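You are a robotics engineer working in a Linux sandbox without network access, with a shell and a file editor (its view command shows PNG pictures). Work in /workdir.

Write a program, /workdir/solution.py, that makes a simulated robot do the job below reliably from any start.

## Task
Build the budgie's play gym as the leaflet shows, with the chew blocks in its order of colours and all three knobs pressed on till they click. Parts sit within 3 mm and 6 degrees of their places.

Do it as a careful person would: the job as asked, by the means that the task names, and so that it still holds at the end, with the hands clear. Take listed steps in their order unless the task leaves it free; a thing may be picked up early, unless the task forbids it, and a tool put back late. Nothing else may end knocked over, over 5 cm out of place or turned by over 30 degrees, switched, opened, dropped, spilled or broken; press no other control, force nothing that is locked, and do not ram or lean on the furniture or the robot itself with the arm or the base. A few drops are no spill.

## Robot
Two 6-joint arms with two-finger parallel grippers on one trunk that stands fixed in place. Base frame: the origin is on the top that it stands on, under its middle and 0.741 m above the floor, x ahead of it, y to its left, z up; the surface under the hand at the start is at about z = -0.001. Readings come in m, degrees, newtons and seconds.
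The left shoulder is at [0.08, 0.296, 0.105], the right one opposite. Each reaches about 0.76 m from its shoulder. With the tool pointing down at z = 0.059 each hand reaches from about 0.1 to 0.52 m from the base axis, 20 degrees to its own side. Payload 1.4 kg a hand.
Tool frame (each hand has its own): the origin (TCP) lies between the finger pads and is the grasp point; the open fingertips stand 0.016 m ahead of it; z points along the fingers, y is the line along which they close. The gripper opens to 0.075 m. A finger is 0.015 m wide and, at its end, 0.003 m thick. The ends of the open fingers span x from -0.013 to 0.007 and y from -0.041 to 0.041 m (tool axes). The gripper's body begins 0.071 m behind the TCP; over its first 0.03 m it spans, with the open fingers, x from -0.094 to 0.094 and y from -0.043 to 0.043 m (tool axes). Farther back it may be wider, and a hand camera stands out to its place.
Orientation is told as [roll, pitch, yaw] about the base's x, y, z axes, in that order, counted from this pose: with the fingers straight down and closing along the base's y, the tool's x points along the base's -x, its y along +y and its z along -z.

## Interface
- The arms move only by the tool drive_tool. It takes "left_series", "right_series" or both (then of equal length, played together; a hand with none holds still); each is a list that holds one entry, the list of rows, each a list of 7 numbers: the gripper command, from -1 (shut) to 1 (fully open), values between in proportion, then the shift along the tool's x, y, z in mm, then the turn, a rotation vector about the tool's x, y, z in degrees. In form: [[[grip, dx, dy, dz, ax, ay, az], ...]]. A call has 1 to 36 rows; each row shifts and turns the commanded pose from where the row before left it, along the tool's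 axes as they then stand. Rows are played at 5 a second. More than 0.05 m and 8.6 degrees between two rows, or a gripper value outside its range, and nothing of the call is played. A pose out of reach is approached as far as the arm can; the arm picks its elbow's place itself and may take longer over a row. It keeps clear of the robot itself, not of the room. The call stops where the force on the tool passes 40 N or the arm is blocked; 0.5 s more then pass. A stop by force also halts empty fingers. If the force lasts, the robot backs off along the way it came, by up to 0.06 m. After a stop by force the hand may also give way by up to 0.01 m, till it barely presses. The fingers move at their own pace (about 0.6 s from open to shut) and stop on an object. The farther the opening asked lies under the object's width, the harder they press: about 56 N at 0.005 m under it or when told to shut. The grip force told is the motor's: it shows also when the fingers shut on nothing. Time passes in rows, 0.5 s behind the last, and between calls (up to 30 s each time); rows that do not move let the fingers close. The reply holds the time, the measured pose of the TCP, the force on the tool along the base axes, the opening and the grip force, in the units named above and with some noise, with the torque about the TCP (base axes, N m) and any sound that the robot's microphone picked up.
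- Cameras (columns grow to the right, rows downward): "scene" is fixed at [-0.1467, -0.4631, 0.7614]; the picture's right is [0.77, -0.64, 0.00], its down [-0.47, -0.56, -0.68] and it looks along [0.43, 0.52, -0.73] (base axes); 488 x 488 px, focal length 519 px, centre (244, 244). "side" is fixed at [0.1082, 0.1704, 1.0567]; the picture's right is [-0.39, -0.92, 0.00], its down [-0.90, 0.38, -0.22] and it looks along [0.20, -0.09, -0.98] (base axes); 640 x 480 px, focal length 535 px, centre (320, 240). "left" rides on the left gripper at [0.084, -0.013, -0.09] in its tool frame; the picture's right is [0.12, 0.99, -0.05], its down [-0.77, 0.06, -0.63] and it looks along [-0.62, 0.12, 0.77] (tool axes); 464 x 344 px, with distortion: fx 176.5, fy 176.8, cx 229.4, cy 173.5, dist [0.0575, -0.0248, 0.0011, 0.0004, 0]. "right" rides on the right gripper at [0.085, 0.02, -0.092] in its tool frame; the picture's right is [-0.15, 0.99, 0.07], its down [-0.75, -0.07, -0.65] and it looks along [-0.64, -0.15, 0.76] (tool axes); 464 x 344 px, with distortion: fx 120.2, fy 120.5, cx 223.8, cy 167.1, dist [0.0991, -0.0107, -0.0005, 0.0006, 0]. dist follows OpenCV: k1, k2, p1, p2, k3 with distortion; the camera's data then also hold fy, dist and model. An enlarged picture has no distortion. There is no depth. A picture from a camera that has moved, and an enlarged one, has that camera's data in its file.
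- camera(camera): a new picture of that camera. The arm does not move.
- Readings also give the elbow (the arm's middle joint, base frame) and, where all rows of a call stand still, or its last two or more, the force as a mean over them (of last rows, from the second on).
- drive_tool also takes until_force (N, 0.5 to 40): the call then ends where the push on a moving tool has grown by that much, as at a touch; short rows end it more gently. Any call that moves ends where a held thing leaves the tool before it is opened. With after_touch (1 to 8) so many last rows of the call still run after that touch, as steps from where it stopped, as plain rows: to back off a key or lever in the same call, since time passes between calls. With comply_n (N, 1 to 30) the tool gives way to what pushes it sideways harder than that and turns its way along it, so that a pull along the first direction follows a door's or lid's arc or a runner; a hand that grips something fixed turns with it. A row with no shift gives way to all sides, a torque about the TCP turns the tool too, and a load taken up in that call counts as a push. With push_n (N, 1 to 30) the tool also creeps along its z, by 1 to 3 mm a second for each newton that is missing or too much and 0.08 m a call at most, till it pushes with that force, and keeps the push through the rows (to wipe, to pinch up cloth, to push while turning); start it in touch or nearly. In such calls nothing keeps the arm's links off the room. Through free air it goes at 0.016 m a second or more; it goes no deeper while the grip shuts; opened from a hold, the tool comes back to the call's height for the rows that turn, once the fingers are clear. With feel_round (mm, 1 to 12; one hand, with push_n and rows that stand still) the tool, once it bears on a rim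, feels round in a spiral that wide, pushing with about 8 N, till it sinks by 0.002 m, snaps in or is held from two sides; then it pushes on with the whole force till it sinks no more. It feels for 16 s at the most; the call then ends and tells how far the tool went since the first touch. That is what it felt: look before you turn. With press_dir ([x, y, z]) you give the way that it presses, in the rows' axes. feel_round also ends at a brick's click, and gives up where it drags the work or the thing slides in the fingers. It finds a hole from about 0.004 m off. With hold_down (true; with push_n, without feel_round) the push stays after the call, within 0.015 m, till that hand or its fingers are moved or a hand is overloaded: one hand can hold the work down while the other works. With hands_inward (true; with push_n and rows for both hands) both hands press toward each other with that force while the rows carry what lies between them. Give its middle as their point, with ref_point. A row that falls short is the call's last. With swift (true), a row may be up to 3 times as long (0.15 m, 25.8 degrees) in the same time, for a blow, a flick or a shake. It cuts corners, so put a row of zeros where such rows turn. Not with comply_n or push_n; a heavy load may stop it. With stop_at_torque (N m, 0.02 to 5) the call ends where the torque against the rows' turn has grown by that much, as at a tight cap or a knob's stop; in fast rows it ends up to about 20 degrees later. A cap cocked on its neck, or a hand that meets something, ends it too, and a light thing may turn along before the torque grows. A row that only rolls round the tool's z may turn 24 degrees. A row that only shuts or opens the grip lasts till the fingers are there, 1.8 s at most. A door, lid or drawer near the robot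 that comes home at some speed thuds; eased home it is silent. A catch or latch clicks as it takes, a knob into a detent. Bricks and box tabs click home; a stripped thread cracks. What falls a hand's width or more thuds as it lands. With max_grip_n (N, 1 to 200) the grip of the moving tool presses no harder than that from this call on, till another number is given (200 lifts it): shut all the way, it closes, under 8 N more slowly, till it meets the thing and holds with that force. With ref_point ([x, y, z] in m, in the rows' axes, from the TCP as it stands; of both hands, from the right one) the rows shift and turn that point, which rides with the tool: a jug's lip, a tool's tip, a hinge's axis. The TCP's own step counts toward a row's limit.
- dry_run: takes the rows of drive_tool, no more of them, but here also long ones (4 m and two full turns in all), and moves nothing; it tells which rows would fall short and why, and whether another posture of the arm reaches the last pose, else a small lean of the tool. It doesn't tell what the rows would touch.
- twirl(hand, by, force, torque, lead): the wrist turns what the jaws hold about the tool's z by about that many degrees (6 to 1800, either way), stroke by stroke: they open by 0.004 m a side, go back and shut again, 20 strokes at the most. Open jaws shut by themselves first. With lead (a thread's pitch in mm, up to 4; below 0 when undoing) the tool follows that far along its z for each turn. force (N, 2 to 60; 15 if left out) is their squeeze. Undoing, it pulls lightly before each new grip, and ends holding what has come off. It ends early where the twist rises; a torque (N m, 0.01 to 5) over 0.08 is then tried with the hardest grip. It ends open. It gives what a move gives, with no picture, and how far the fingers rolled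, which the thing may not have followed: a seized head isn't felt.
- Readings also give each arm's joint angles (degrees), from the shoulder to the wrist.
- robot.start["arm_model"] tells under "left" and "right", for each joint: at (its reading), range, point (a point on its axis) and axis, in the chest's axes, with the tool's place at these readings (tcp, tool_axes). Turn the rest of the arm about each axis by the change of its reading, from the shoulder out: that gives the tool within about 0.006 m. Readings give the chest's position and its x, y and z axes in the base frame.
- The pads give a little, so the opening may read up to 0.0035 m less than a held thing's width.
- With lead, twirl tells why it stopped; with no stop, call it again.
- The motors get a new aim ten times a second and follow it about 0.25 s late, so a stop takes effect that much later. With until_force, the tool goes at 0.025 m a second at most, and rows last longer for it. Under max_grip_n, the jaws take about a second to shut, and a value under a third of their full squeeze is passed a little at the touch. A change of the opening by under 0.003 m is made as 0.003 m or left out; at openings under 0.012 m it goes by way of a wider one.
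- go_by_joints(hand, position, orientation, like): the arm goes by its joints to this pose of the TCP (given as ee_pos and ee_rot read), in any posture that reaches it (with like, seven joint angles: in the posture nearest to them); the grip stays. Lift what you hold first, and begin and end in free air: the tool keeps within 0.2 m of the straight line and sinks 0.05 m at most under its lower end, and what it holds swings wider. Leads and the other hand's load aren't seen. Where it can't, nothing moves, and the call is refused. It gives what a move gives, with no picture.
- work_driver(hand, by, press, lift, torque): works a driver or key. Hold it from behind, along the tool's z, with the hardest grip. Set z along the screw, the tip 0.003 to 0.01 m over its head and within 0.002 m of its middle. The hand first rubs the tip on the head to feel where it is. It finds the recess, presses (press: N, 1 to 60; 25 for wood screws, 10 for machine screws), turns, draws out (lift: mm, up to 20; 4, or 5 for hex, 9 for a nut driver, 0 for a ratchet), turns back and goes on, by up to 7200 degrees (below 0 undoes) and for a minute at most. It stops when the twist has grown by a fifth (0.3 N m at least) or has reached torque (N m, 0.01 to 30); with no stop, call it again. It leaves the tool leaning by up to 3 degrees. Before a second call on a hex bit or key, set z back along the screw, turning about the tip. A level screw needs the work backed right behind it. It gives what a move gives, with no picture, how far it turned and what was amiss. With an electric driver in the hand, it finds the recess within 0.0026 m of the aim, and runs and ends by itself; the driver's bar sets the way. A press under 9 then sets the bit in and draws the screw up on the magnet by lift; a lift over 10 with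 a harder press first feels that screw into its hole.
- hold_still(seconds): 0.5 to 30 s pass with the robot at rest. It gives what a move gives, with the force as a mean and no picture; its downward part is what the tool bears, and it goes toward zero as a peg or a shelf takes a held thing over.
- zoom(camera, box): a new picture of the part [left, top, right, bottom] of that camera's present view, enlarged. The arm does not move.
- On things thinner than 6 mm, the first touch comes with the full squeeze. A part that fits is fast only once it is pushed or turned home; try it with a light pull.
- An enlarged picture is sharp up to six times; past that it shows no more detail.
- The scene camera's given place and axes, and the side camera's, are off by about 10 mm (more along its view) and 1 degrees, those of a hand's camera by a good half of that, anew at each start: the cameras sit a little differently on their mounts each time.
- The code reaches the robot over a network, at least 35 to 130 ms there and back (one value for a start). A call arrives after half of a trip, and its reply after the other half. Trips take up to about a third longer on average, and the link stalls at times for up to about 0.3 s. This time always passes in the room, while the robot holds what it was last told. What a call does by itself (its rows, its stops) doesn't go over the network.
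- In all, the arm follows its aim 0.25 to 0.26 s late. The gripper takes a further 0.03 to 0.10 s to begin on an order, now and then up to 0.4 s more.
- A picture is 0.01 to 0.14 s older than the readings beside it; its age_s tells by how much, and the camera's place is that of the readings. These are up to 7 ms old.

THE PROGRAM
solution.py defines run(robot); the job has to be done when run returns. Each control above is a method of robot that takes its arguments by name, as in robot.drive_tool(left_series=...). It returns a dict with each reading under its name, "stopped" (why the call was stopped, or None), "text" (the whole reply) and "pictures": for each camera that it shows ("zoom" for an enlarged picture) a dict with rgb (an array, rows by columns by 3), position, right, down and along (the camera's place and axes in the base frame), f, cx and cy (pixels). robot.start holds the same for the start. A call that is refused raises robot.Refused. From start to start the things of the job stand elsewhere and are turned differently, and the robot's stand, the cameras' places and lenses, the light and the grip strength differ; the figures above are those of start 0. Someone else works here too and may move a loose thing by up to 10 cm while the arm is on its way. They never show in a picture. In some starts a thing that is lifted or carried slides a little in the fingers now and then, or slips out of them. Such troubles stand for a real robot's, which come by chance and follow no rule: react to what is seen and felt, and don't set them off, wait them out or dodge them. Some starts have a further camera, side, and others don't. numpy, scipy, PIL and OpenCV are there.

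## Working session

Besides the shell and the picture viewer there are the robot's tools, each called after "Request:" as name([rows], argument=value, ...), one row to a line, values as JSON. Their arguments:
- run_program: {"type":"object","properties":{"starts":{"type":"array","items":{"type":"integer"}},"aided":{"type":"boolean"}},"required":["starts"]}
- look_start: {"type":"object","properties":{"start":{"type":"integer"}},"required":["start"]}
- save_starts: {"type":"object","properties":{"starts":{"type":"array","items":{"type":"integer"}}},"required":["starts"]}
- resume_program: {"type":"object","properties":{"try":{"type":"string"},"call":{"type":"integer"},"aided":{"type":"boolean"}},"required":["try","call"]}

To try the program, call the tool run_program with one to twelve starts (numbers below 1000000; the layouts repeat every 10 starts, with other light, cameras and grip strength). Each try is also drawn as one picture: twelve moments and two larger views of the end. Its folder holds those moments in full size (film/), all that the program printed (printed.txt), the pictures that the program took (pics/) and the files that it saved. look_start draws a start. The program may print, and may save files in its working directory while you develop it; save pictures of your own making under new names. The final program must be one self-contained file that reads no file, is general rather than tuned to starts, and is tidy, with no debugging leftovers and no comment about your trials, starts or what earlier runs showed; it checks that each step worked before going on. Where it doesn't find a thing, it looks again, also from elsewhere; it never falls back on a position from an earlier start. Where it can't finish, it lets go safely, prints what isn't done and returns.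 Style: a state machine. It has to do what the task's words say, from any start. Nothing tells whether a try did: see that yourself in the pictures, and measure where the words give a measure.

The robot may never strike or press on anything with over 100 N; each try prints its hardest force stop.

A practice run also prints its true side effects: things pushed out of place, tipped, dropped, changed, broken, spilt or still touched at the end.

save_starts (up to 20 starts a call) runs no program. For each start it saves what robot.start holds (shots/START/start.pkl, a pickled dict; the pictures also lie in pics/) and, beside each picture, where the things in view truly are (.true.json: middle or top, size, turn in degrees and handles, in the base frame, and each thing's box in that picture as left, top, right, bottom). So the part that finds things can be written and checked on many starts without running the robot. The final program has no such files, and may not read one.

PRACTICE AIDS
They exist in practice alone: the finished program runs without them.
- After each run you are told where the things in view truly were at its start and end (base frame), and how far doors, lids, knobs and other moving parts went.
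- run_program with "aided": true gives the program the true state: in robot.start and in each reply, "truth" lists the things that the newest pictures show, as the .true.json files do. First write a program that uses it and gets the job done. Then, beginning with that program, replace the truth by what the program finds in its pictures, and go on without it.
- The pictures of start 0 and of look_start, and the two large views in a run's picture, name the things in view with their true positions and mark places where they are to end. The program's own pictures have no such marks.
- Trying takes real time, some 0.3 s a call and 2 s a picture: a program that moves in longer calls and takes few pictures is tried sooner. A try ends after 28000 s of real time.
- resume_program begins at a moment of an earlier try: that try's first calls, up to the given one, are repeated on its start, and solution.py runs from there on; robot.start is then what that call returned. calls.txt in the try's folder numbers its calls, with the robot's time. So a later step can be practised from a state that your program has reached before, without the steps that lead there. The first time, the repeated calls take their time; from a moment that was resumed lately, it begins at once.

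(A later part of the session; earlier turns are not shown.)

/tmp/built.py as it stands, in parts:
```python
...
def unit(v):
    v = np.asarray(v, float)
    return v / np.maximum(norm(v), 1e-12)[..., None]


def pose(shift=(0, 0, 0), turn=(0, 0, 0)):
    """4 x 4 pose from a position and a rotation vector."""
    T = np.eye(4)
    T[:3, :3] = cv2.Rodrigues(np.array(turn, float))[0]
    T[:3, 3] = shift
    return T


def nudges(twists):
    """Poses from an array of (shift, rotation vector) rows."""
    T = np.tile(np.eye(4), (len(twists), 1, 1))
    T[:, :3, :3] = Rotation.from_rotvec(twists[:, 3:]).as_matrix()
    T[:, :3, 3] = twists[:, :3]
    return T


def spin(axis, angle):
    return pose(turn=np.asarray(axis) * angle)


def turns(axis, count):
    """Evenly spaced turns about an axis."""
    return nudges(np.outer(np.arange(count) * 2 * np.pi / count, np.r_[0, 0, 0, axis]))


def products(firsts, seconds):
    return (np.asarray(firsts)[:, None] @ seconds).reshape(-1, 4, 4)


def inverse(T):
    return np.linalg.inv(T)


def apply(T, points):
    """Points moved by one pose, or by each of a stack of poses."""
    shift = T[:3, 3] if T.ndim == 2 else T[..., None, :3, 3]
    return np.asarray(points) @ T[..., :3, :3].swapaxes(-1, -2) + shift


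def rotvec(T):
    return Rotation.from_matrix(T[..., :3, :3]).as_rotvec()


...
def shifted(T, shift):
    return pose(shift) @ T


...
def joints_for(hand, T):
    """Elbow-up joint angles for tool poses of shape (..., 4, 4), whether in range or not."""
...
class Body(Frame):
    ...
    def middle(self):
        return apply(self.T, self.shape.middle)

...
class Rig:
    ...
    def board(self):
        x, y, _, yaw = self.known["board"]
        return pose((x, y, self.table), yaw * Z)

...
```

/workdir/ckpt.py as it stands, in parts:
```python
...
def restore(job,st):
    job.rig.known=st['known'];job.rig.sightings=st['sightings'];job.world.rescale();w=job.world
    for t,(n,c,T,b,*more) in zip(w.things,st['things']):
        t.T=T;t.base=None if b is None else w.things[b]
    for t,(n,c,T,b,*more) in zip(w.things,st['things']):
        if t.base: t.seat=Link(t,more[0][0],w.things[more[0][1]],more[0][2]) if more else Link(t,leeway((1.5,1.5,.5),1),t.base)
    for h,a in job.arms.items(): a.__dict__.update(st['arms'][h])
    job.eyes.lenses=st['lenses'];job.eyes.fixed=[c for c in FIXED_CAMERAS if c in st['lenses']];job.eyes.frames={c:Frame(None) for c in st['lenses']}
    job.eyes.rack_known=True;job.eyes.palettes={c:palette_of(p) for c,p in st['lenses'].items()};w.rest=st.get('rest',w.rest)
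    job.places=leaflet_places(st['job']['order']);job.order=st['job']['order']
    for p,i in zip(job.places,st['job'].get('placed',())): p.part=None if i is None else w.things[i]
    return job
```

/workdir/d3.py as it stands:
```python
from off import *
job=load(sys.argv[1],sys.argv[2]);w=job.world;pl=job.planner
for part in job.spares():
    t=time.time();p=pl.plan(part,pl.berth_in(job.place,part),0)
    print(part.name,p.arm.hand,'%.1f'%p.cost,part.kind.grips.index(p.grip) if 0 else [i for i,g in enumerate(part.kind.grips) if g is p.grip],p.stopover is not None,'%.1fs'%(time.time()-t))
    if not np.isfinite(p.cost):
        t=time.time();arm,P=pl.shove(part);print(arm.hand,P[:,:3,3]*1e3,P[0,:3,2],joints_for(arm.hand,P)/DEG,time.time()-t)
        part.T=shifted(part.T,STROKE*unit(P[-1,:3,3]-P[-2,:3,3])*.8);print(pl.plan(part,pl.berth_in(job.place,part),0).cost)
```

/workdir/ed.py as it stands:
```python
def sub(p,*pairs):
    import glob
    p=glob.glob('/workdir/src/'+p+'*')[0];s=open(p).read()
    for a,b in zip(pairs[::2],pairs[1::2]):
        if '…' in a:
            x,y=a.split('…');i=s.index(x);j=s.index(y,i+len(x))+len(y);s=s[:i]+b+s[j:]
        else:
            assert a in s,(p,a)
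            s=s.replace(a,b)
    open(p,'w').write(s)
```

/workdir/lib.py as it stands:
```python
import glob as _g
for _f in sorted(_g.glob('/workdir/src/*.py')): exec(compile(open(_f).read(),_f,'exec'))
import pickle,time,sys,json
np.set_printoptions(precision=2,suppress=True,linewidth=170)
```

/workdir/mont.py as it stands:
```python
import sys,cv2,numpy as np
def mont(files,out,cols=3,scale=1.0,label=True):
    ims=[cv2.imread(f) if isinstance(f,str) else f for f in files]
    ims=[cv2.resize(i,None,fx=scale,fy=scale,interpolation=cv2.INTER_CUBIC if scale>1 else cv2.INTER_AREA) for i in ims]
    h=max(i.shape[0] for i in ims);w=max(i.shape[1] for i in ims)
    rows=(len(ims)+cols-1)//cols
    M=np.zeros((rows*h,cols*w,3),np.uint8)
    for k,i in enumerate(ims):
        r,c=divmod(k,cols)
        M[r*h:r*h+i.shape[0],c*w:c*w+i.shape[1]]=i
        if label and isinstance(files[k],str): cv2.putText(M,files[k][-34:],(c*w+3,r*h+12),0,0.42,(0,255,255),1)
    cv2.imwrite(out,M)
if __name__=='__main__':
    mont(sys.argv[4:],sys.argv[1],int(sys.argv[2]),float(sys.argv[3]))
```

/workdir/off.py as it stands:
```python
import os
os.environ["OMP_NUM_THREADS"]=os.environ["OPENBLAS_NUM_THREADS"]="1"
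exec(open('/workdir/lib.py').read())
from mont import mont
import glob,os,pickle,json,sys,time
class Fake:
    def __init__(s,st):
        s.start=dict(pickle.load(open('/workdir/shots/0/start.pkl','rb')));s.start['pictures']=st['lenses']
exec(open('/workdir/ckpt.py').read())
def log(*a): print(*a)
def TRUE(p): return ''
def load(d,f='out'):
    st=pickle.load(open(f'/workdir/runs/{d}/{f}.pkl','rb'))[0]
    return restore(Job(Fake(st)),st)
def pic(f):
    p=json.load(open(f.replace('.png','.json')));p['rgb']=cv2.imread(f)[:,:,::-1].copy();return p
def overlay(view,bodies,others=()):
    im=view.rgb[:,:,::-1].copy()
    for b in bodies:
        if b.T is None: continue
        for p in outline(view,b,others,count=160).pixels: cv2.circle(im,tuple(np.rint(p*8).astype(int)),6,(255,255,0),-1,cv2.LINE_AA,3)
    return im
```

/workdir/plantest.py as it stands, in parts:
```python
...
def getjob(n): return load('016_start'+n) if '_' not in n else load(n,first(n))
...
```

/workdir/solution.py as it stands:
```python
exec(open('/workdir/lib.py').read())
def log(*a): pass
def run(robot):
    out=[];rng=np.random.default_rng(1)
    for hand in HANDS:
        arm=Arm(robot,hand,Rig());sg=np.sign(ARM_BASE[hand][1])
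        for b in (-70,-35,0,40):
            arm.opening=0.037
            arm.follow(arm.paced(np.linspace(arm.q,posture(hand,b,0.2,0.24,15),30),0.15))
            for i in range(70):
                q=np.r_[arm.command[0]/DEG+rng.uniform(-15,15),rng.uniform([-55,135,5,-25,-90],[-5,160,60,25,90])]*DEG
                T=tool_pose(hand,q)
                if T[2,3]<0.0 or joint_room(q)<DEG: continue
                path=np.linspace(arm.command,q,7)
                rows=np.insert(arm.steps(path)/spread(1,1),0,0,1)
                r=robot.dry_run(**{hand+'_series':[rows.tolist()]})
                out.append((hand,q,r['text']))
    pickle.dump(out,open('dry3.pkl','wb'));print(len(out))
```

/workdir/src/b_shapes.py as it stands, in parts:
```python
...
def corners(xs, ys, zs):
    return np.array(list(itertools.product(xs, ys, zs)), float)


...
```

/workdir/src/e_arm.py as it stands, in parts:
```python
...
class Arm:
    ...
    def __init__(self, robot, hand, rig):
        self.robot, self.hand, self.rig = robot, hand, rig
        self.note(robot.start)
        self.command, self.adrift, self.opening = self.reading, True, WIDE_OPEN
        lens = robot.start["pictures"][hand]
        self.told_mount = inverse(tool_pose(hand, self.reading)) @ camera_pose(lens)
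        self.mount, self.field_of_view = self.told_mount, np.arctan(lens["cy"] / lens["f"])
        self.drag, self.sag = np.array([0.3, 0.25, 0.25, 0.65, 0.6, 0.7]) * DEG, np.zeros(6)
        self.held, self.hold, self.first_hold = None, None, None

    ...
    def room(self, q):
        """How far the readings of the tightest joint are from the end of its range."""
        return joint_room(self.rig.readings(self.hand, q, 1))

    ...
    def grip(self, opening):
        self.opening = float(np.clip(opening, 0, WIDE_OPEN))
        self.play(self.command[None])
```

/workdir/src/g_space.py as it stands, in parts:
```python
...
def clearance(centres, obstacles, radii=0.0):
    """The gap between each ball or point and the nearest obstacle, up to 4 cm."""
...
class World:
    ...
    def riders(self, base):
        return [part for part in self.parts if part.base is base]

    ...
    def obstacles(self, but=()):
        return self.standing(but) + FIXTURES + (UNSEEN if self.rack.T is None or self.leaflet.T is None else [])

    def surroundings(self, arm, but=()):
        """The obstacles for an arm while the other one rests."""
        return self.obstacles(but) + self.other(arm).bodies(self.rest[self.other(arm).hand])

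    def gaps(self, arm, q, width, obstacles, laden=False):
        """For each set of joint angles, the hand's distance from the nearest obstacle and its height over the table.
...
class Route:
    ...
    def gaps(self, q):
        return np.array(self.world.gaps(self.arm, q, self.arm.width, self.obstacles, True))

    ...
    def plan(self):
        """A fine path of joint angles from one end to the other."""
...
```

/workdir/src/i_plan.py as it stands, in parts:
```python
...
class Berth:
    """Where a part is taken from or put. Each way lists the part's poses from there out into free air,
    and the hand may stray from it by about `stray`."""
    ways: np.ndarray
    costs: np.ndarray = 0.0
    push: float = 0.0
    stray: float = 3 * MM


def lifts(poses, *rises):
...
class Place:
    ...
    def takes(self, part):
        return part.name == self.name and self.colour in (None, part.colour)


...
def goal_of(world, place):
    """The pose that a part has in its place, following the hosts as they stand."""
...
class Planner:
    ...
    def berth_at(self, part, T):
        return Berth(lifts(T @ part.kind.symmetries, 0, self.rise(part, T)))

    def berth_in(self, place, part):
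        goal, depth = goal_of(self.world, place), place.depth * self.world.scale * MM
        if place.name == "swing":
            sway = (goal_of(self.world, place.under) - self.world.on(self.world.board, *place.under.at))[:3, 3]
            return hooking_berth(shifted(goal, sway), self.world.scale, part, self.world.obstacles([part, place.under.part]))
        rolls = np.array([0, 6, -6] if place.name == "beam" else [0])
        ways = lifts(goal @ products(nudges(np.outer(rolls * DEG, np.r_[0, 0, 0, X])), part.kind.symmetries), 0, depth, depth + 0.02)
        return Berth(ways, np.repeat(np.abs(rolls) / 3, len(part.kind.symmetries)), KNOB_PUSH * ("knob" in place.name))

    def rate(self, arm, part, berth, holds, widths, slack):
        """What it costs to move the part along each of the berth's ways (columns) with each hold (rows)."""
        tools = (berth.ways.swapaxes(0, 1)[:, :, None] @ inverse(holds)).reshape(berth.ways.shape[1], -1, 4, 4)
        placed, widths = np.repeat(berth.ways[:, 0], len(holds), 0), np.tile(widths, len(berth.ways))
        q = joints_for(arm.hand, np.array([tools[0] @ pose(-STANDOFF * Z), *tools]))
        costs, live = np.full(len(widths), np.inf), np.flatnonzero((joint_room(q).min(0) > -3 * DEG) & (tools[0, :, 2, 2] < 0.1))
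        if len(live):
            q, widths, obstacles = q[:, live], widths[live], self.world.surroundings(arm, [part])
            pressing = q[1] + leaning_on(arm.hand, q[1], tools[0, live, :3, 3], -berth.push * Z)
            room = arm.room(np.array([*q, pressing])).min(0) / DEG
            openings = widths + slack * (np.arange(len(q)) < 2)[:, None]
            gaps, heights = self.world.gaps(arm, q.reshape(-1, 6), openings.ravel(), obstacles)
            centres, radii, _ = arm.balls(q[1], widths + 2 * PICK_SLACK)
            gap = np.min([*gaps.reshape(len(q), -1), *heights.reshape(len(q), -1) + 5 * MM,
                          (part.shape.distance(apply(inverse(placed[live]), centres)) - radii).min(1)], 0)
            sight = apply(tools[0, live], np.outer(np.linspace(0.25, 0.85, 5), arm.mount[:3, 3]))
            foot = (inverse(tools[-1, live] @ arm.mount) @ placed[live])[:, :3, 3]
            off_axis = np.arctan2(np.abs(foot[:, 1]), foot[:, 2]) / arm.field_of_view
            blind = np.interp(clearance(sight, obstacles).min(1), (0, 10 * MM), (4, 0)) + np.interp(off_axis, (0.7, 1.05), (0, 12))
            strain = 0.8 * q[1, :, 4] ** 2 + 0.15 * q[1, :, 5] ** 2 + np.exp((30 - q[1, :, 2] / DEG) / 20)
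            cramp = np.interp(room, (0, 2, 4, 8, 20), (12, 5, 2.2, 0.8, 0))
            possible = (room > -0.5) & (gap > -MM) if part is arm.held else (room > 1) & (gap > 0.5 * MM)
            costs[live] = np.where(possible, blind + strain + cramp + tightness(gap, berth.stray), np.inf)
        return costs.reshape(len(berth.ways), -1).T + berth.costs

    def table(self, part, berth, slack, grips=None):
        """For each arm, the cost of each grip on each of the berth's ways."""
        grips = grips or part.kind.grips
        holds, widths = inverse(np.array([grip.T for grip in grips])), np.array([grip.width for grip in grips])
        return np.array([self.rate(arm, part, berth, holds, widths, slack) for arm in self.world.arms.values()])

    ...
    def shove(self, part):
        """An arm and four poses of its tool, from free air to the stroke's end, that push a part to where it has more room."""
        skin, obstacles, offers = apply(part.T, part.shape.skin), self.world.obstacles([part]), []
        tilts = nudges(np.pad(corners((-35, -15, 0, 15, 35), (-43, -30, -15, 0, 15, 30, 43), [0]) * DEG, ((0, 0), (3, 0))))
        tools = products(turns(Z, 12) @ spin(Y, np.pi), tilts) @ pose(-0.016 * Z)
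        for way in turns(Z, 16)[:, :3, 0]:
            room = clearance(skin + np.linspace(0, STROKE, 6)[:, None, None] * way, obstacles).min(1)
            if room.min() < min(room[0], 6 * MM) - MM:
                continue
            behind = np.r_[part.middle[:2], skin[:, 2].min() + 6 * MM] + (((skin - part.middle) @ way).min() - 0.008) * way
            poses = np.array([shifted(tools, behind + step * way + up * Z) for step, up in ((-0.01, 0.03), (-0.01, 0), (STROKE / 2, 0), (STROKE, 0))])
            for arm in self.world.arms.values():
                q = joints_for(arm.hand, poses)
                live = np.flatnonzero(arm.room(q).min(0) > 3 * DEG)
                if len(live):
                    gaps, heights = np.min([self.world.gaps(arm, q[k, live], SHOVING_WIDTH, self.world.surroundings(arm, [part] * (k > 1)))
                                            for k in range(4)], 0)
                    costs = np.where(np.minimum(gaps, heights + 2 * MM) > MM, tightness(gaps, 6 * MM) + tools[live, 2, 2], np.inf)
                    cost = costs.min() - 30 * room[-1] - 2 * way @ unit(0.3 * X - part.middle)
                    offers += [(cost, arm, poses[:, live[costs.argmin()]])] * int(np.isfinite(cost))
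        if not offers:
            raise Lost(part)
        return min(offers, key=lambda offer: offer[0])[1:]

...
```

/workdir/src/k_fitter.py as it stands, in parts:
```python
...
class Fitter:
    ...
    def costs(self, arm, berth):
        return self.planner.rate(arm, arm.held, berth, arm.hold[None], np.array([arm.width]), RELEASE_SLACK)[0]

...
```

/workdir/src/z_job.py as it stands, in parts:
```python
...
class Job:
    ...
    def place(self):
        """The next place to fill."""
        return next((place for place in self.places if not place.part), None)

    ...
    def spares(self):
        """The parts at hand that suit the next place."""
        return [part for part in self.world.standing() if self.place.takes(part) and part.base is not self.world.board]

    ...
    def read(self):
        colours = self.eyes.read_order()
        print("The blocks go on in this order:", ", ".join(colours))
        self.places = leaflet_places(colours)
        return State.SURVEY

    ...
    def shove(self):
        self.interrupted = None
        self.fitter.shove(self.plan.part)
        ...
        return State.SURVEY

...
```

```bash
cd /workdir && cat > used.py <<'E'
from off import *
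for d in sorted(glob.glob('runs/%s_*'%sys.argv[1])):
    out=[];last={};n0=0
    for f in sorted(glob.glob(d+'/ck*'),key=os.path.getmtime):
        job=load(d[5:],f.split('/')[-1][:-4]);w=job.world;done=[p for p in job.places if p.part]
        for a in job.arms.values():
            if a.hold is not None and not np.allclose(a.hold,last.get(a.hand,0)) and len(done)>n0:
                p=done[-1];ft=(inverse(a.mount)@a.hold)[:3,3]
                cam=shifted(p.part.T,(p.depth+10)*MM*Z)@inverse(a.hold)@a.mount
                s=apply(inverse(cam)@w.board.T,w.board.shape.skin)
                sh=(np.abs(s[:,:2])<s[:,2:]*np.tan(a.field_of_view)*[1.35,1]).all(1).mean()
                out.append((p.name,np.arctan2(ft[1],ft[2])/a.field_of_view,sh))
            if a.hold is not None: last[a.hand]=a.hold
        n0=len(done)
    print(d[-3:],' '.join('%s %.2f/%.0f'%(n[:3]+n[-2:],o,100*l) for n,o,l in out if 'post' in n or l<.25))
E
python3 used.py 035; python3 used.py 031
```

```text
160 chest -0.52/93 swist -0.80/26 swist -0.80/62 redob -0.11/12
161 
162 chest -0.71/27 swist -0.80/27 swist -0.78/40 redob -0.20/0
163 chest -0.53/24 purob -0.13/23 swist -0.91/13 swist -0.90/28 redob -0.13/0 redob -0.16/21
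164 
165 chest -0.43/91 swist -0.73/25 swist -0.87/49
166 chest -0.30/56
167 chest -0.56/29 swist -0.80/22 swist -0.80/34 redob -0.09/4
168 chest -0.47/42 swist -0.69/26 swist -0.69/40 redob -0.02/15
169 chest -0.55/52
150 chest -0.48/90 swist -0.84/19 swist -0.85/55 redob 0.02/14
151 chest -0.83/18
152 chest -0.44/46 swist -0.70/38 swist -0.70/48 redob -0.18/11
153 chest -0.48/27 purob -0.12/24 swist -0.88/18 swist -0.86/33 redob -0.12/1 redob -0.15/20
154 chest -0.66/26 swist -0.96/8 swist -1.09/8
155 chest -0.43/98 swist -0.81/21 swist -0.85/54
156 
157 chest -0.43/37
158 chest -0.61/32 swist -0.88/18 swist -0.99/13
159 chest -0.71/41 swist -1.06/2 swist -1.07/19 redob -0.16/23
```

```bash
cd /workdir && python3 - <<'E'
from ed import sub
sub('e','''self.mount, self.field_of_view = self.told_mount, np.arctan(lens["cy"] / lens["f"])''','''self.mount, self.field_of_view = self.told_mount, np.array([lens["cx"], lens["cy"]]) / lens["f"]''')
sub('i','''    and the hand may stray from it by about `stray`."""''','''    the hand may stray from it by about `stray`, and its camera should see some of the `landmark`."""''',
'''    stray: float = 3 * MM
''','''    stray: float = 3 * MM
    landmark: Thing = None
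''',
'''        return Berth(ways, np.repeat(np.abs(rolls) / 3, len(part.kind.symmetries)), KNOB_PUSH * ("knob" in place.name))
''','''        return Berth(ways, np.repeat(np.abs(rolls) / 3, len(part.kind.symmetries)), KNOB_PUSH * ("knob" in place.name),
                     landmark=None if place.hosts else self.world.board)
''',
'''            foot = (inverse(tools[-1, live]…(0.7, 1.05), (0, 12))
''','''            blind = np.interp(clearance(sight, obstacles).min(1), (0, 10 * MM), (4, 0))
            if berth.landmark:
                seen = apply(inverse(tools[-1, live] @ arm.mount) @ berth.landmark.T, berth.landmark.shape.skin[::7])
                blind += np.interp((np.abs(seen[..., :2]) < seen[..., 2:] * arm.field_of_view).all(2).mean(1), (0, 0.14), (9, 0))
''',
'''            room = clearance(skin + np.linspace(0, STROKE, 6)[:, None, None] * way, obstacles).min(1)
            if room.min() < min(room[0], 6 * MM) - MM:
                continue
''','''            room = clearance(skin + np.linspace(0, STROKE, 6)[:, None, None] * way, obstacles).min(1)
            if room.min() < min(room[0], 6 * MM) - MM:
                continue
            gripping = self.table(part, self.berth_at(part, shifted(part.T, 0.8 * STROKE * way)), PICK_SLACK).min()
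            outcome = min(gripping, 15) - 30 * room[-1] - 2 * way @ unit(0.3 * X - part.middle)
''',
'''                    cost = costs.min() - 30 * room[-1] - 2 * way @ unit(0.3 * X - part.middle)
                    offers += [(cost, arm, poses[:, live[costs.argmin()]])] * int(np.isfinite(cost))
''','''                    if np.isfinite(costs).any():
                        offers.append((costs.min() + outcome, arm, poses[:, live[costs.argmin()]]))
''',
'that push a part to where it has more room."""','that push a part to where it is easier to grip."""')
s=open('ckpt.py').read()
s=s.replace("""    for h,a in job.arms.items(): a.__dict__.update(st['arms'][h])
""","""    for t in w.riders(w.rack): t.stall=t.seat
    for h,a in job.arms.items(): a.__dict__.update(st['arms'][h])
""");open('ckpt.py','w').write(s)
E
python3 -c "
from off import *
print(len(kit(1)['board'].shape.skin))"; python3 d3.py 035_start166 ck450; python3 d3.py 035_start166 ck442; python3 d3.py 035_start169 ck887; python3 d3.py 035_start167 ck484
```

```text
320
block left inf [0] False 0.0s
right [[ 617.66 -526.85   41.57]
 [ 617.66 -526.85   11.57]
 [ 642.41 -502.1    11.57]
 [ 660.09 -484.42   11.57]] [ 0.68  0.   -0.73] [[-25.46  52.12  55.58  32.21 -17.05 -19.2 ]
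 [-25.46  53.24  60.38  26.28 -17.05 -19.2 ]
 [-21.96  57.03  53.46  28.66 -14.78 -16.43]
 [-19.57  60.62  46.71  31.36 -13.2  -14.57]] 0.36711692810058594
inf
block left inf [0] False 0.0s
right [[ 620.98 -549.17   45.22]
 [ 620.98 -549.17   15.22]
 [ 620.98 -514.17   15.22]
 [ 620.98 -489.17   15.22]] [ 0.57 -0.   -0.82] [[-32.2   66.96  28.41  53.98 -17.8   62.72]
 [-32.2   65.51  38.1   45.74 -17.8   62.72]
 [-29.01  57.81  53.03  37.68 -16.15  65.57]
 [-26.6   53.96  60.35  33.64 -14.88  67.7 ]] 0.39856529235839844
2.82820102164766
swing post right 2.1 [31] False 0.2s
swing post right 2.7 [21] False 0.2s
block left inf [0] False 0.0s
right [[-29.26 -93.41  48.41]
 [-29.26 -93.41  18.41]
 [  5.74 -93.41  18.41]
 [ 30.74 -93.41  18.41]] [ 0.34  0.59 -0.73] [[133.63 -19.74 142.44  42.57  40.87  68.12]
 [133.63 -16.32 147.65  33.94  40.87  68.12]
 [124.85 -24.64 153.28  29.74  38.12  57.31]
 [117.15 -30.3  156.64  26.83  34.96  48.56]] 1.7795319557189941
2.787482898210828
```

```bash
cd /workdir && python3 - <<'E'
from off import *
job=load('035_start166','ck450');w=job.world;pl=job.planner;part=job.spares()[0];arm=job.arms['right']
skin=apply(part.T,part.shape.skin)
tilts = nudges(np.pad(corners((-50,-35, -15, 0, 15, 35,50), (-43, -30, -15, 0, 15, 30, 43), [0]) * DEG, ((0, 0), (3, 0))))
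tools = products(turns(Z, 12) @ spin(Y, np.pi), tilts) @ pose(-0.016 * Z)
print(skin[:,2].min(),w.rig.table)
for way in turns(Z,16)[:,:3,0]:
    behind = np.r_[part.middle[:2], skin[:, 2].min() + 6 * MM] + (((skin - part.middle) @ way).min() - 0.008) * way
    poses = np.array([shifted(tools, behind + step * way + up * Z) for step, up in ((-0.01, 0.03), (-0.01, 0), (STROKE / 2, 0), (STROKE, 0))])
    q = joints_for(arm.hand, poses);live = np.flatnonzero(arm.room(q).min(0) > 3 * DEG)
    g=pl.table(part, pl.berth_at(part, shifted(part.T, 0.8 * STROKE * way)), PICK_SLACK).min()
    if len(live):
        G=np.array([w.gaps(arm, q[k, live], SHOVING_WIDTH, w.surroundings(arm, [part] * (k > 1))) for k in range(4)])
        i=G.min((0,1)).argmax()
        print(way.round(1),'%.1f'%g,len(live),(G[:,0,i]*1e3).round(),(G[:,1,i].min()*1e3).round(),(rotvec(tilts[live[i]%len(tilts)])/DEG).round())
    else: print(way.round(1),'%.1f'%g,0)
E
```

```text
-0.0061359484488048305 -0.00431972584949304
[1. 0. 0.] inf 62 [17. 14. 39. 40.] 0.0 [  0. -43.   0.]
[0.9 0.4 0. ] inf 62 [17. 12. 38. 29.] 0.0 [  0. -43.   0.]
[0.7 0.7 0. ] inf 68 [17. 13. 40. 24.] 0.0 [  0. -43.   0.]
[0.4 0.9 0. ] inf 68 [13.  6. 40. 20.] 0.0 [  0. -43.   0.]
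[0. 1. 0.] inf 67 [13.  6. 40. 19.] 0.0 [  0. -43.   0.]
[-0.4  0.9  0. ] 4.7 61 [14. -0. 20. 10.] -1.0 [-15. -43.   0.]
[-0.7  0.7  0. ] 2.1 52 [12.  1. 18. 19.] -1.0 [-15. -43.   0.]
[-0.9  0.4  0. ] 1.3 48 [ 3.  1. 16. 26.] -1.0 [-15. -43.   0.]
[-1.  0.  0.] 1.7 53 [ 4. -6.  3.  4.] -2.0 [ 50. -15.   0.]
[-0.9 -0.4  0. ] inf 58 [-0. -3.  3. -5.] 1.0 [-35.   0.   0.]
[-0.7 -0.7  0. ] inf 61 [13. -2. 37. 28.] 0.0 [  0. -43.   0.]
[-0.4 -0.9  0. ] inf 67 [ 5.  5. 35. 31.] 0.0 [  0. -43.   0.]
[-0. -1.  0.] inf 70 [ 3.  4. 36. 35.] 0.0 [  0. -43.   0.]
[ 0.4 -0.9  0. ] inf 67 [10.  9. 40. 40.] 0.0 [  0. -43.   0.]
[ 0.7 -0.7  0. ] inf 64 [14. 10. 37. 40.] 0.0 [  0. -43.   0.]
[ 0.9 -0.4  0. ] inf 63 [16. 11. 37. 40.] 0.0 [  0. -43.   0.]
```

```bash
cd /workdir && python3 - <<'E'
from ed import sub
sub('i','skin[:, 2].min() + 6 * MM]','skin[:, 2].min() + 8 * MM]','((-0.01, 0.03), (-0.01, 0), (STROKE / 2, 0), (STROKE, 0))','((-0.014, 0.03), (-0.014, 0), (STROKE / 2, 0), (STROKE, 0))')
E
python3 d3.py 035_start166 ck450 | sed -n '3p;5p;$p'; python3 d3.py 035_start166 ck442| sed -n '3p;5p;$p';  python3 d3.py 035_start167 ck484| sed -n '3p;5p;$p'; cat pt.sh; sed -n 1,60p plantest.py
```

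```text
 [ 673.71 -527.52   13.07]
 [ 628.46 -482.26   13.07]] [ 0.7  -0.13 -0.7 ] [[-23.28  71.8   19.54  43.8   -8.89  10.4 ]
3.0895005824965383
 [ 620.98 -553.17   17.22]
 [ 620.98 -489.17   17.22]] [ 0.57 -0.   -0.82] [[-32.55  69.72  22.45  57.28 -17.97  62.4 ]
2.82820102164766
 [-33.26 -93.41  20.41]
 [ 30.74 -93.41  20.41]] [ 0.34  0.59 -0.73] [[134.5  -18.97 141.42  43.56  41.09  69.23]
2.787482898210828
(timeout 560 python3 plantest.py 031_start15{0,1,2,3,4} > p1.txt 2>&1 &  timeout 560 python3 plantest.py 031_start15{5,6,7,8,9} > p2.txt 2>&1; wait); cat p1.txt p2.txt
exec(open('off.py').read())
np.set_printoptions(precision=1,suppress=True,linewidth=170)
def first(d): return sorted(glob.glob('runs/%s/ck*.pkl'%d),key=lambda f:int(f.split('ck')[-1][:-4]))[0].split('/')[-1][:-4]
def getjob(n): return load('016_start'+n) if '_' not in n else load(n,first(n))
def setq(arm,q):
    arm.reading=arm.command=arm.rig.readings(arm.hand,q)
    if arm.held: arm.held.T=arm.T@arm.hold
Arm.follow=lambda s,path,**k:setq(s,path[-1])
_p=Route.plan
RS=[]
def pl_(s):
    t=time.time();p=_p(s);RS.append((s.care,time.time()-t,norm(np.diff(p,axis=0)*JOINT_REACH).sum()/norm((p[0]-p[-1])*JOINT_REACH)));return p
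Route.plan=pl_
def sim(n,verbose=True):
    job=getjob(n);w=job.world;P=job.planner;F=job.fitter;out=[]
    def go(arm,q,tag):
        try: w.go(arm,q);return ''
        except Setback: 
            FAIL.append((job,arm,arm.q,q,state(job),arm.held,arm.hold));setq(arm,q);return ' NOWAY-'+tag
    for pl in job.places:
        t=time.process_time()
        cands=[p for p in w.parts if pl.takes(p) and p.base is not w.board];worst=0
        if all(p.T is None for p in cands): part=cands[0];txt='unknown'
        else:
            txt=''
            for hop in range(3):
                plan=min((P.plan(p,P.berth_in(pl,p),0) for p in cands if p.T is not None),key=lambda p:p.cost);part=plan.part;arm=plan.arm
                tool=part.T@inverse(plan.hold);worst=max(worst,plan.cost)
                txt+='%s %.1f t%.0f'%(arm.hand[0],plan.cost,np.arccos(-.99999*tool[2,2])/DEG)
                if not np.isfinite(plan.cost): break
                arm.width=plan.grip.width+PICK_SLACK;txt+=go(arm,F.vantage(arm,tool),'pick')
                arm.width=plan.grip.width;r=P.rise(part,part.T);arm.held,arm.hold=part,plan.hold;part.base=part.seat=None
                setq(arm,joints_for(arm.hand,shifted(tool,(r-.004)*Z)))
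                b=P.berth_in(pl,part) if plan.stopover is None else P.berth_at(part,plan.stopover)
                c=F.costs(arm,b);k=c.argmin();txt+=go(arm,joints_for(arm.hand,b.ways[k,-1]@inverse(plan.hold)),'carry')
                tool=b.ways[k,0]@inverse(plan.hold);arm.held=None;part.T=b.ways[k,0];arm.opening=arm.width=arm.width+RELEASE_SLACK;setq(arm,F.vantage(arm,tool))
                txt+='>%.1f t%.0f'%(c[k],np.arccos(-.99999*tool[2,2])/DEG)+(' ang%.0f,%.0f gap%.0f'%(*[rotvec(inverse(w.board.T)@b.ways[k,i])[0]/DEG for i in (-1,0)],1e3*w.gaps(arm,joints_for(arm.hand,b.ways[k]@inverse(plan.hold)),0.022,w.obstacles([part]))[0].min()) if pl.name=='swing' and plan.stopover is None else '')
                if plan.stopover is None: break
                txt+=' VIA '
        part.T=goal_of(w,pl);part.base=w.board;pl.part=part
        if verbose or worst>6 or 'NOWAY' in txt or 'VIA' in txt: out.append('%s: %s (%.0fs)'%(pl.name.split()[-1] if 'knob' not in pl.name else pl.name[0]+'knob',txt,time.process_time()-t))
    r=np.array(RS);RS.clear();print('==',n,[int((r[:,0]==c).sum()) for c in (1,.45,.12)],r[:,1:].mean(0),r[:,1:].max(0),' | '.join(out),flush=True)
FAIL=[]
if __name__=='__main__':
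    for n in sys.argv[1:]: sim(n,False)
```

```bash
cd /workdir && sed -i 's/031_start15/035_start16/g' pt.sh && sed -i 's/    job=getjob(n);w=job.world;P=job.planner;F=job.fitter;out=\[\]/&\n    if w.ball.T is not None and abs(w.ball.middle[2]-.035)>.025: w.ball.T=None/' plantest.py && ./pt.sh | sed 's/ ([0-9]*s)//g' | cut -c1-620
```

```text
== 035_start160 [48, 0, 0] [0.2 1.1] [2.3 1.7] block: r 9.4 t12>0.4 t11 VIA l 2.2 t30>1.8 t30 | beam: l 9.3 t11>1.3 t11 VIA l 3.2 t38>1.4 t38 | swing: r 15.5 t4>1.1 t4 VIA l 10.6 t30>9.3 t56 ang-66,-40 gap14
== 035_start161 [34, 2, 0] [0.3 1.1] [2.9 1.4] swing: r 12.0 t15>10.1 t42 ang-66,-50 gap14
== 035_start162 [41, 0, 0] [0.2 1.1] [0.6 1.4] swing: r 12.1 t30>10.3 t48 ang-66,-50 gap14
== 035_start163 [41, 0, 0] [0.2 1.1] [1.3 1.5] swing: r 10.8 t30>9.2 t56 ang-66,-40 gap16
== 035_start164 [44, 1, 0] [0.3 1.1] [4.7 1.4] beam: l 7.4 t9>4.4 t15 | rknob: r 6.7 t45>3.8 t45 | swing: r 13.5 t16>0.9 t15 VIA l 8.4 t20>6.7 t71 ang-66,-20 gap8
== 035_start165 [43, 1, 0] [0.2 1.1] [2.7 1.4] side: l 7.5 t11>2.0 t11 | block: r 6.2 t45>3.6 t45 | swing: r 16.3 t15>1.1 t15 VIA l 11.0 t30>10.0 t48 ang-66,-50 gap14
== 035_start166 [38, 2, 0] [0.3 1.1] [3.5 1.5] side: r 5.0 t20>0.6 t20 VIA l 1.1 t38>0.5 t38 | side: r 6.4 t30>1.0 t30 VIA r 0.6 t10>0.2 t10 | block: l inf t33 | block: r 6.6 t10>2.0 t10 | swing: r 10.4 t21>8.2 t71 ang-66,-20 gap8
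== 035_start167 [43, 1, 0] [0.2 1.1] [3.4 1.5] block: l inf t33 | swing: r 18.2 t16>1.1 t15 VIA l 10.7 t15>9.3 t52 ang-66,-40 gap14
== 035_start168 [39, 0, 0] [0.2 1.1] [0.7 1.5] beam: l 6.1 t18>2.9 t24 | swing: r 13.3 t30>11.9 t48 ang-66,-50 gap14
== 035_start169 [35, 1, 0] [0.3 1.1] [2.9 1.5] block: r 6.6 t39>5.8 t38 | swing: r 15.3 t16>1.1 t15 VIA l 10.3 t4>8.6 t70 ang-66,-20 gap12
```

```bash
cd /workdir && cat > disturb.py <<'E'
__name__='x';exec(open('plantest.py').read())
rng=np.random.default_rng(5)
def go(n,N=4):
    job=getjob(n);w=job.world;P=job.planner;out=[];tot=[0,0,0,0]
    if w.ball.T is not None and abs(w.ball.middle[2]-.035)>.025: w.ball.T=None
    for pl in job.places:
        cands=[p for p in w.parts if pl.takes(p) and p.base is not w.board]
        part=cands[0]
        if part.T is not None and part.base is None:
            T0=part.T;k=0
            for _ in range(60):
                a=rng.uniform(0,6.3);part.T=shifted(T0,rng.uniform(.03,.1)*np.array([np.cos(a),np.sin(a),0]));m=part.middle
                if clearance(apply(part.T,part.shape.skin),w.obstacles([part])).min()<.008 or np.hypot(m[0]-.08,abs(m[1])-.296)>.63 or m[0]<0: continue
                k+=1;tot[0]+=1;txt=''
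                for s in range(4):
                    c=P.plan(part,P.berth_in(pl,part),0)
                    if np.isfinite(c.cost): break
                    try: arm,Q=P.shove(part);part.T=shifted(part.T,STROKE*unit(Q[-1,:3,3]-Q[-2,:3,3])*.8)
                    except Lost: txt='noshove';break
                tot[1]+=s>0
                if c.cost>(22 if pl.name=='swing' else 13): tot[2+(c.cost>1e9)]+=1;out.append('%s %s %.0f s%d %s'%(pl.name,(m[:2]*1e3).round(),c.cost,s,txt))
                if k==N: break
        part.T=goal_of(w,pl);part.base=w.board;pl.part=part
    print(n,tot,'|'.join(out),flush=True)
for n in sys.argv[1:]: go(n)
E
(timeout 570 python3 disturb.py 035_start16{0,1,2,3,4} > p1.txt 2>&1 &  timeout 570 python3 disturb.py 035_start16{5,6,7,8,9} > p2.txt 2>&1; wait); cat p1.txt p2.txt
```

```text
035_start160 [52, 0, 0, 1] beam [217. 283.] inf s0 noshove
035_start161 [52, 0, 0, 0] 
035_start162 [52, 0, 0, 0] 
035_start163 [52, 1, 0, 0] 
035_start164 [52, 0, 0, 1] red knob [647. -48.] inf s0 noshove
035_start165 [52, 4, 0, 2] block [633. -91.] inf s1 noshove|purple knob [656. -98.] inf s2 noshove
035_start166 [52, 2, 0, 2] block [ 657. -543.] inf s2 noshove|block [ 670. -494.] inf s1 noshove
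035_start167 [52, 0, 0, 0] 
035_start168 [52, 1, 0, 0] 
035_start169 [36, 0, 0, 0] 
```

```bash
cd /workdir && ls && wc -l src/*.py && cat stub.sh && cat build.py && cat hooks.py
```

```text
boardfits.pkl
boardfits2.pkl
build.py
ckpt.py
cmp.py
colstat.py
cover.py
d2.py
d3.py
dev0.py
dev1.py
dev_resume.py
devv.py
diag.py
disturb.py
dry2.pkl
e1.py
ed.py
fail.pkl
finit.pkl
fl.sh
hooks.py
judge.py
kin.pkl
lg.sh
lib.py
m.sh
mont.py
o1
o2
off.py
old
p1.txt
p2.txt
pc.py
pics
plantest.py
pt.sh
raw.py
runs
seg.sh
settled.py
shares.py
shots
solution.py
src
start0
stub.sh
t1.py
t2.py
t3.py
t4.py
t5.py
t6.py
t7.py
used.py
v
views.pkl
   210 src/a_geom.py
   244 src/b_shapes.py
   324 src/c_vision.py
    79 src/d_rig.py
   184 src/e_arm.py
   117 src/f_parts.py
   158 src/g_space.py
   283 src/h_eyes.py
   224 src/i_plan.py
   120 src/j_gauge.py
   356 src/k_fitter.py
   232 src/z_job.py
  2531 total
#!/bin/bash
# stub.sh 'args of dev'
cat > /workdir/solution.py <<EOT
exec(open('/workdir/lib.py').read());exec(open('/workdir/hooks.py').read())
def run(robot): dev(robot,$1)
EOT
import glob,re,sys
text=''.join(open(p).read() for p in sorted(glob.glob('/workdir/src/*.py')))
text='\n'.join(l for l in text.split('\n') if not l.strip().startswith('log('))
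text=text.replace('''    def run(self, state=State.WAKE):
''','''    def run(self):
        state = State.WAKE
''')
compile(text,'solution.py','exec')
open(sys.argv[1] if len(sys.argv)>1 else '/workdir/solution.py','w').write(text)
print(len(text.split('\n')),'lines; longest',max(map(len,text.split('\n'))))
import os
T0=time.time();LOG=[];NF=[0]
os.makedirs('fits',exist_ok=True)
def overlay(view,bodies,others=(),fit=None):
    im=view.rgb[:,:,::-1].copy()
    for b in bodies:
        if b.T is None: continue
        l=outline(view,b,others,count=160)
        for p in l.pixels: cv2.circle(im,tuple(np.rint(p*8).astype(int)),6,(255,255,0),-1,cv2.LINE_AA,3)
    return im
_fit=Fit.__init__
def fit_init(self,pairs,links,others=(),*a,**k):
    _fit(self,pairs,links,others,*a,**k)
    who=sys._getframe(1).f_code.co_name
    if who in('take_in_rack','take_in_leaflet'): return
    NF[0]+=1
    views=list(dict.fromkeys(v for v,b in pairs));bodies=list(dict.fromkeys(b for v,b in pairs))
    txt=' '.join('%s%.0f'%(b.name.split()[-1][:2],100*self.share(b)) for b in bodies)
    if who=='identify' and self.share(bodies[0])<0.45: return
    log('  fit',NF[0],who,txt)
    for i,v in enumerate(views):
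        im=overlay(v,[b for vv,b in pairs if vv is v],others)
        cv2.putText(im,'%d %s'%(NF[0],txt),(3,14),0,.45,(0,255,255),1)
        cv2.imwrite('fits/%04d_%d.jpg'%(NF[0],i),im,[cv2.IMWRITE_JPEG_QUALITY,88])
Fit.__init__=fit_init
LF=open('log.txt','w');CLK=[0,0]
FF=open('follow.txt','w')
def log(*a):
    if a[0] is None: return print(a[1],*['%.3f'%x for x in a[2:]],file=FF,flush=True)
    print('%4d %6.1f'%(CLK[1],CLK[0]),*a,file=LF,flush=True)
class Spy:
    def __init__(s,robot,side=True):
        s._r=robot;s.start=dict(robot.start);s.Refused=robot.Refused
        if not side: s.start['pictures']={k:v for k,v in s.start['pictures'].items() if k!='side'}
        s.truth=robot.start.get('truth')
    def __getattr__(s,n):
        def f(**k):
            r=getattr(s._r,n)(**k);CLK[1]+=1;CLK[0]=r.get('clock',CLK[0])
            if r.get('truth'): DEV['truth']=r['truth'];jumps(r['truth'])
            if 'heard' in r['text']: log('SOUND',r.get('heard'))
            if r.get('stopped'): log('STOPPED',r['stopped'])
            return r
        return f
exec(open('/workdir/ckpt.py').read())
def CHECKPOINT(job,st):
    if st is State.CHOOSE:
        pickle.dump((state(job),DEV.get('truth'),CLK),open('ck%d.pkl'%CLK[1],'wb'));return 'ck%d'%CLK[1]
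    return ''
NM={'play gym board':'board','top beam':'beam','yellow swing':'swing','ladder rung':'rung','treat cup':'cup'}
DEV={}
def TRUE(part):
    tr=DEV.get('truth');w=DEV['job'].world
    if not tr: return ''
    tb=[t for t in tr if t['name']=='play gym board']
    if not tb: return ''
    B=pose(tb[0]['centre'],Z*tb[0]['yaw']*DEG)@pose(-15*w.scale*MM*Z)
    mine=apply(inverse(w.board.T),part.middle)
    c=[(apply(inverse(B),t['centre'])-mine,t['tilt']) for t in tr if NM.get(t['name'],t['name'])==part.name or t['name']=='%s chew %s'%(part.colour,part.name)]
    if not c: return ''
    e,tilt=min(c,key=lambda e:norm(e[0]))
    return 'T%s %s'%((w.board.T[:3,:3]@e*1e3).round(0),tilt)

def dev(robot,src=None,side=None):
    n=int(os.getcwd().split('start')[-1])
    if src:
        st,_,clk=pickle.load(open('/workdir/runs/%s_start%d/%s.pkl'%(src[0],n,src[1] if isinstance(src[1],str) else 'ck%d'%src[1][n]),'rb'))
        CLK[1]=clk[1]
        spy=Spy(robot);spy.start['pictures']=st['lenses']
        DEV['job']=job=restore(Job(spy),st);job.run(State.CHOOSE)
    else:
        DEV['job']=job=Job(Spy(robot,side=n%3==0 if side is None else side));job.run()

KN={}
def jumps(tr):
    job=DEV.get('job')
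    if not job or not job.plan: return
    for t in tr:
        c=np.array(t['centre'])
        same=[p for p in job.world.things if NM.get(t['name'],t['name'])==p.name or t['name']=='%s chew %s'%(p.colour,p.name)]
        if not same or any(a.held in same for a in job.arms.values()): continue
        d=min([norm(p.middle-c) for p in same if p.T is not None]+[1])
        k=KN.setdefault(t['name'],[])
        if d>0.014 and min([norm(c-x) for x in k]+[1])>0.01:
            log('MOVED',t['name'],c*1e3,t['tilt'],'by %.0f'%(d*1e3));k.append(c)


def TRUEX():
    tr=DEV.get('truth')
    if not tr: return ''
    tb=[t for t in tr if t['name']=='play gym board']
    if not tb: return ''
    B=pose(tb[0]['centre'],Z*tb[0]['yaw']*DEG)
    return ' '.join('%s %.1f'%(t['name'][-5:],apply(inverse(B),t['centre'])[0]*1e3) for t in tr if t['name'] in('top beam','yellow swing'))
```

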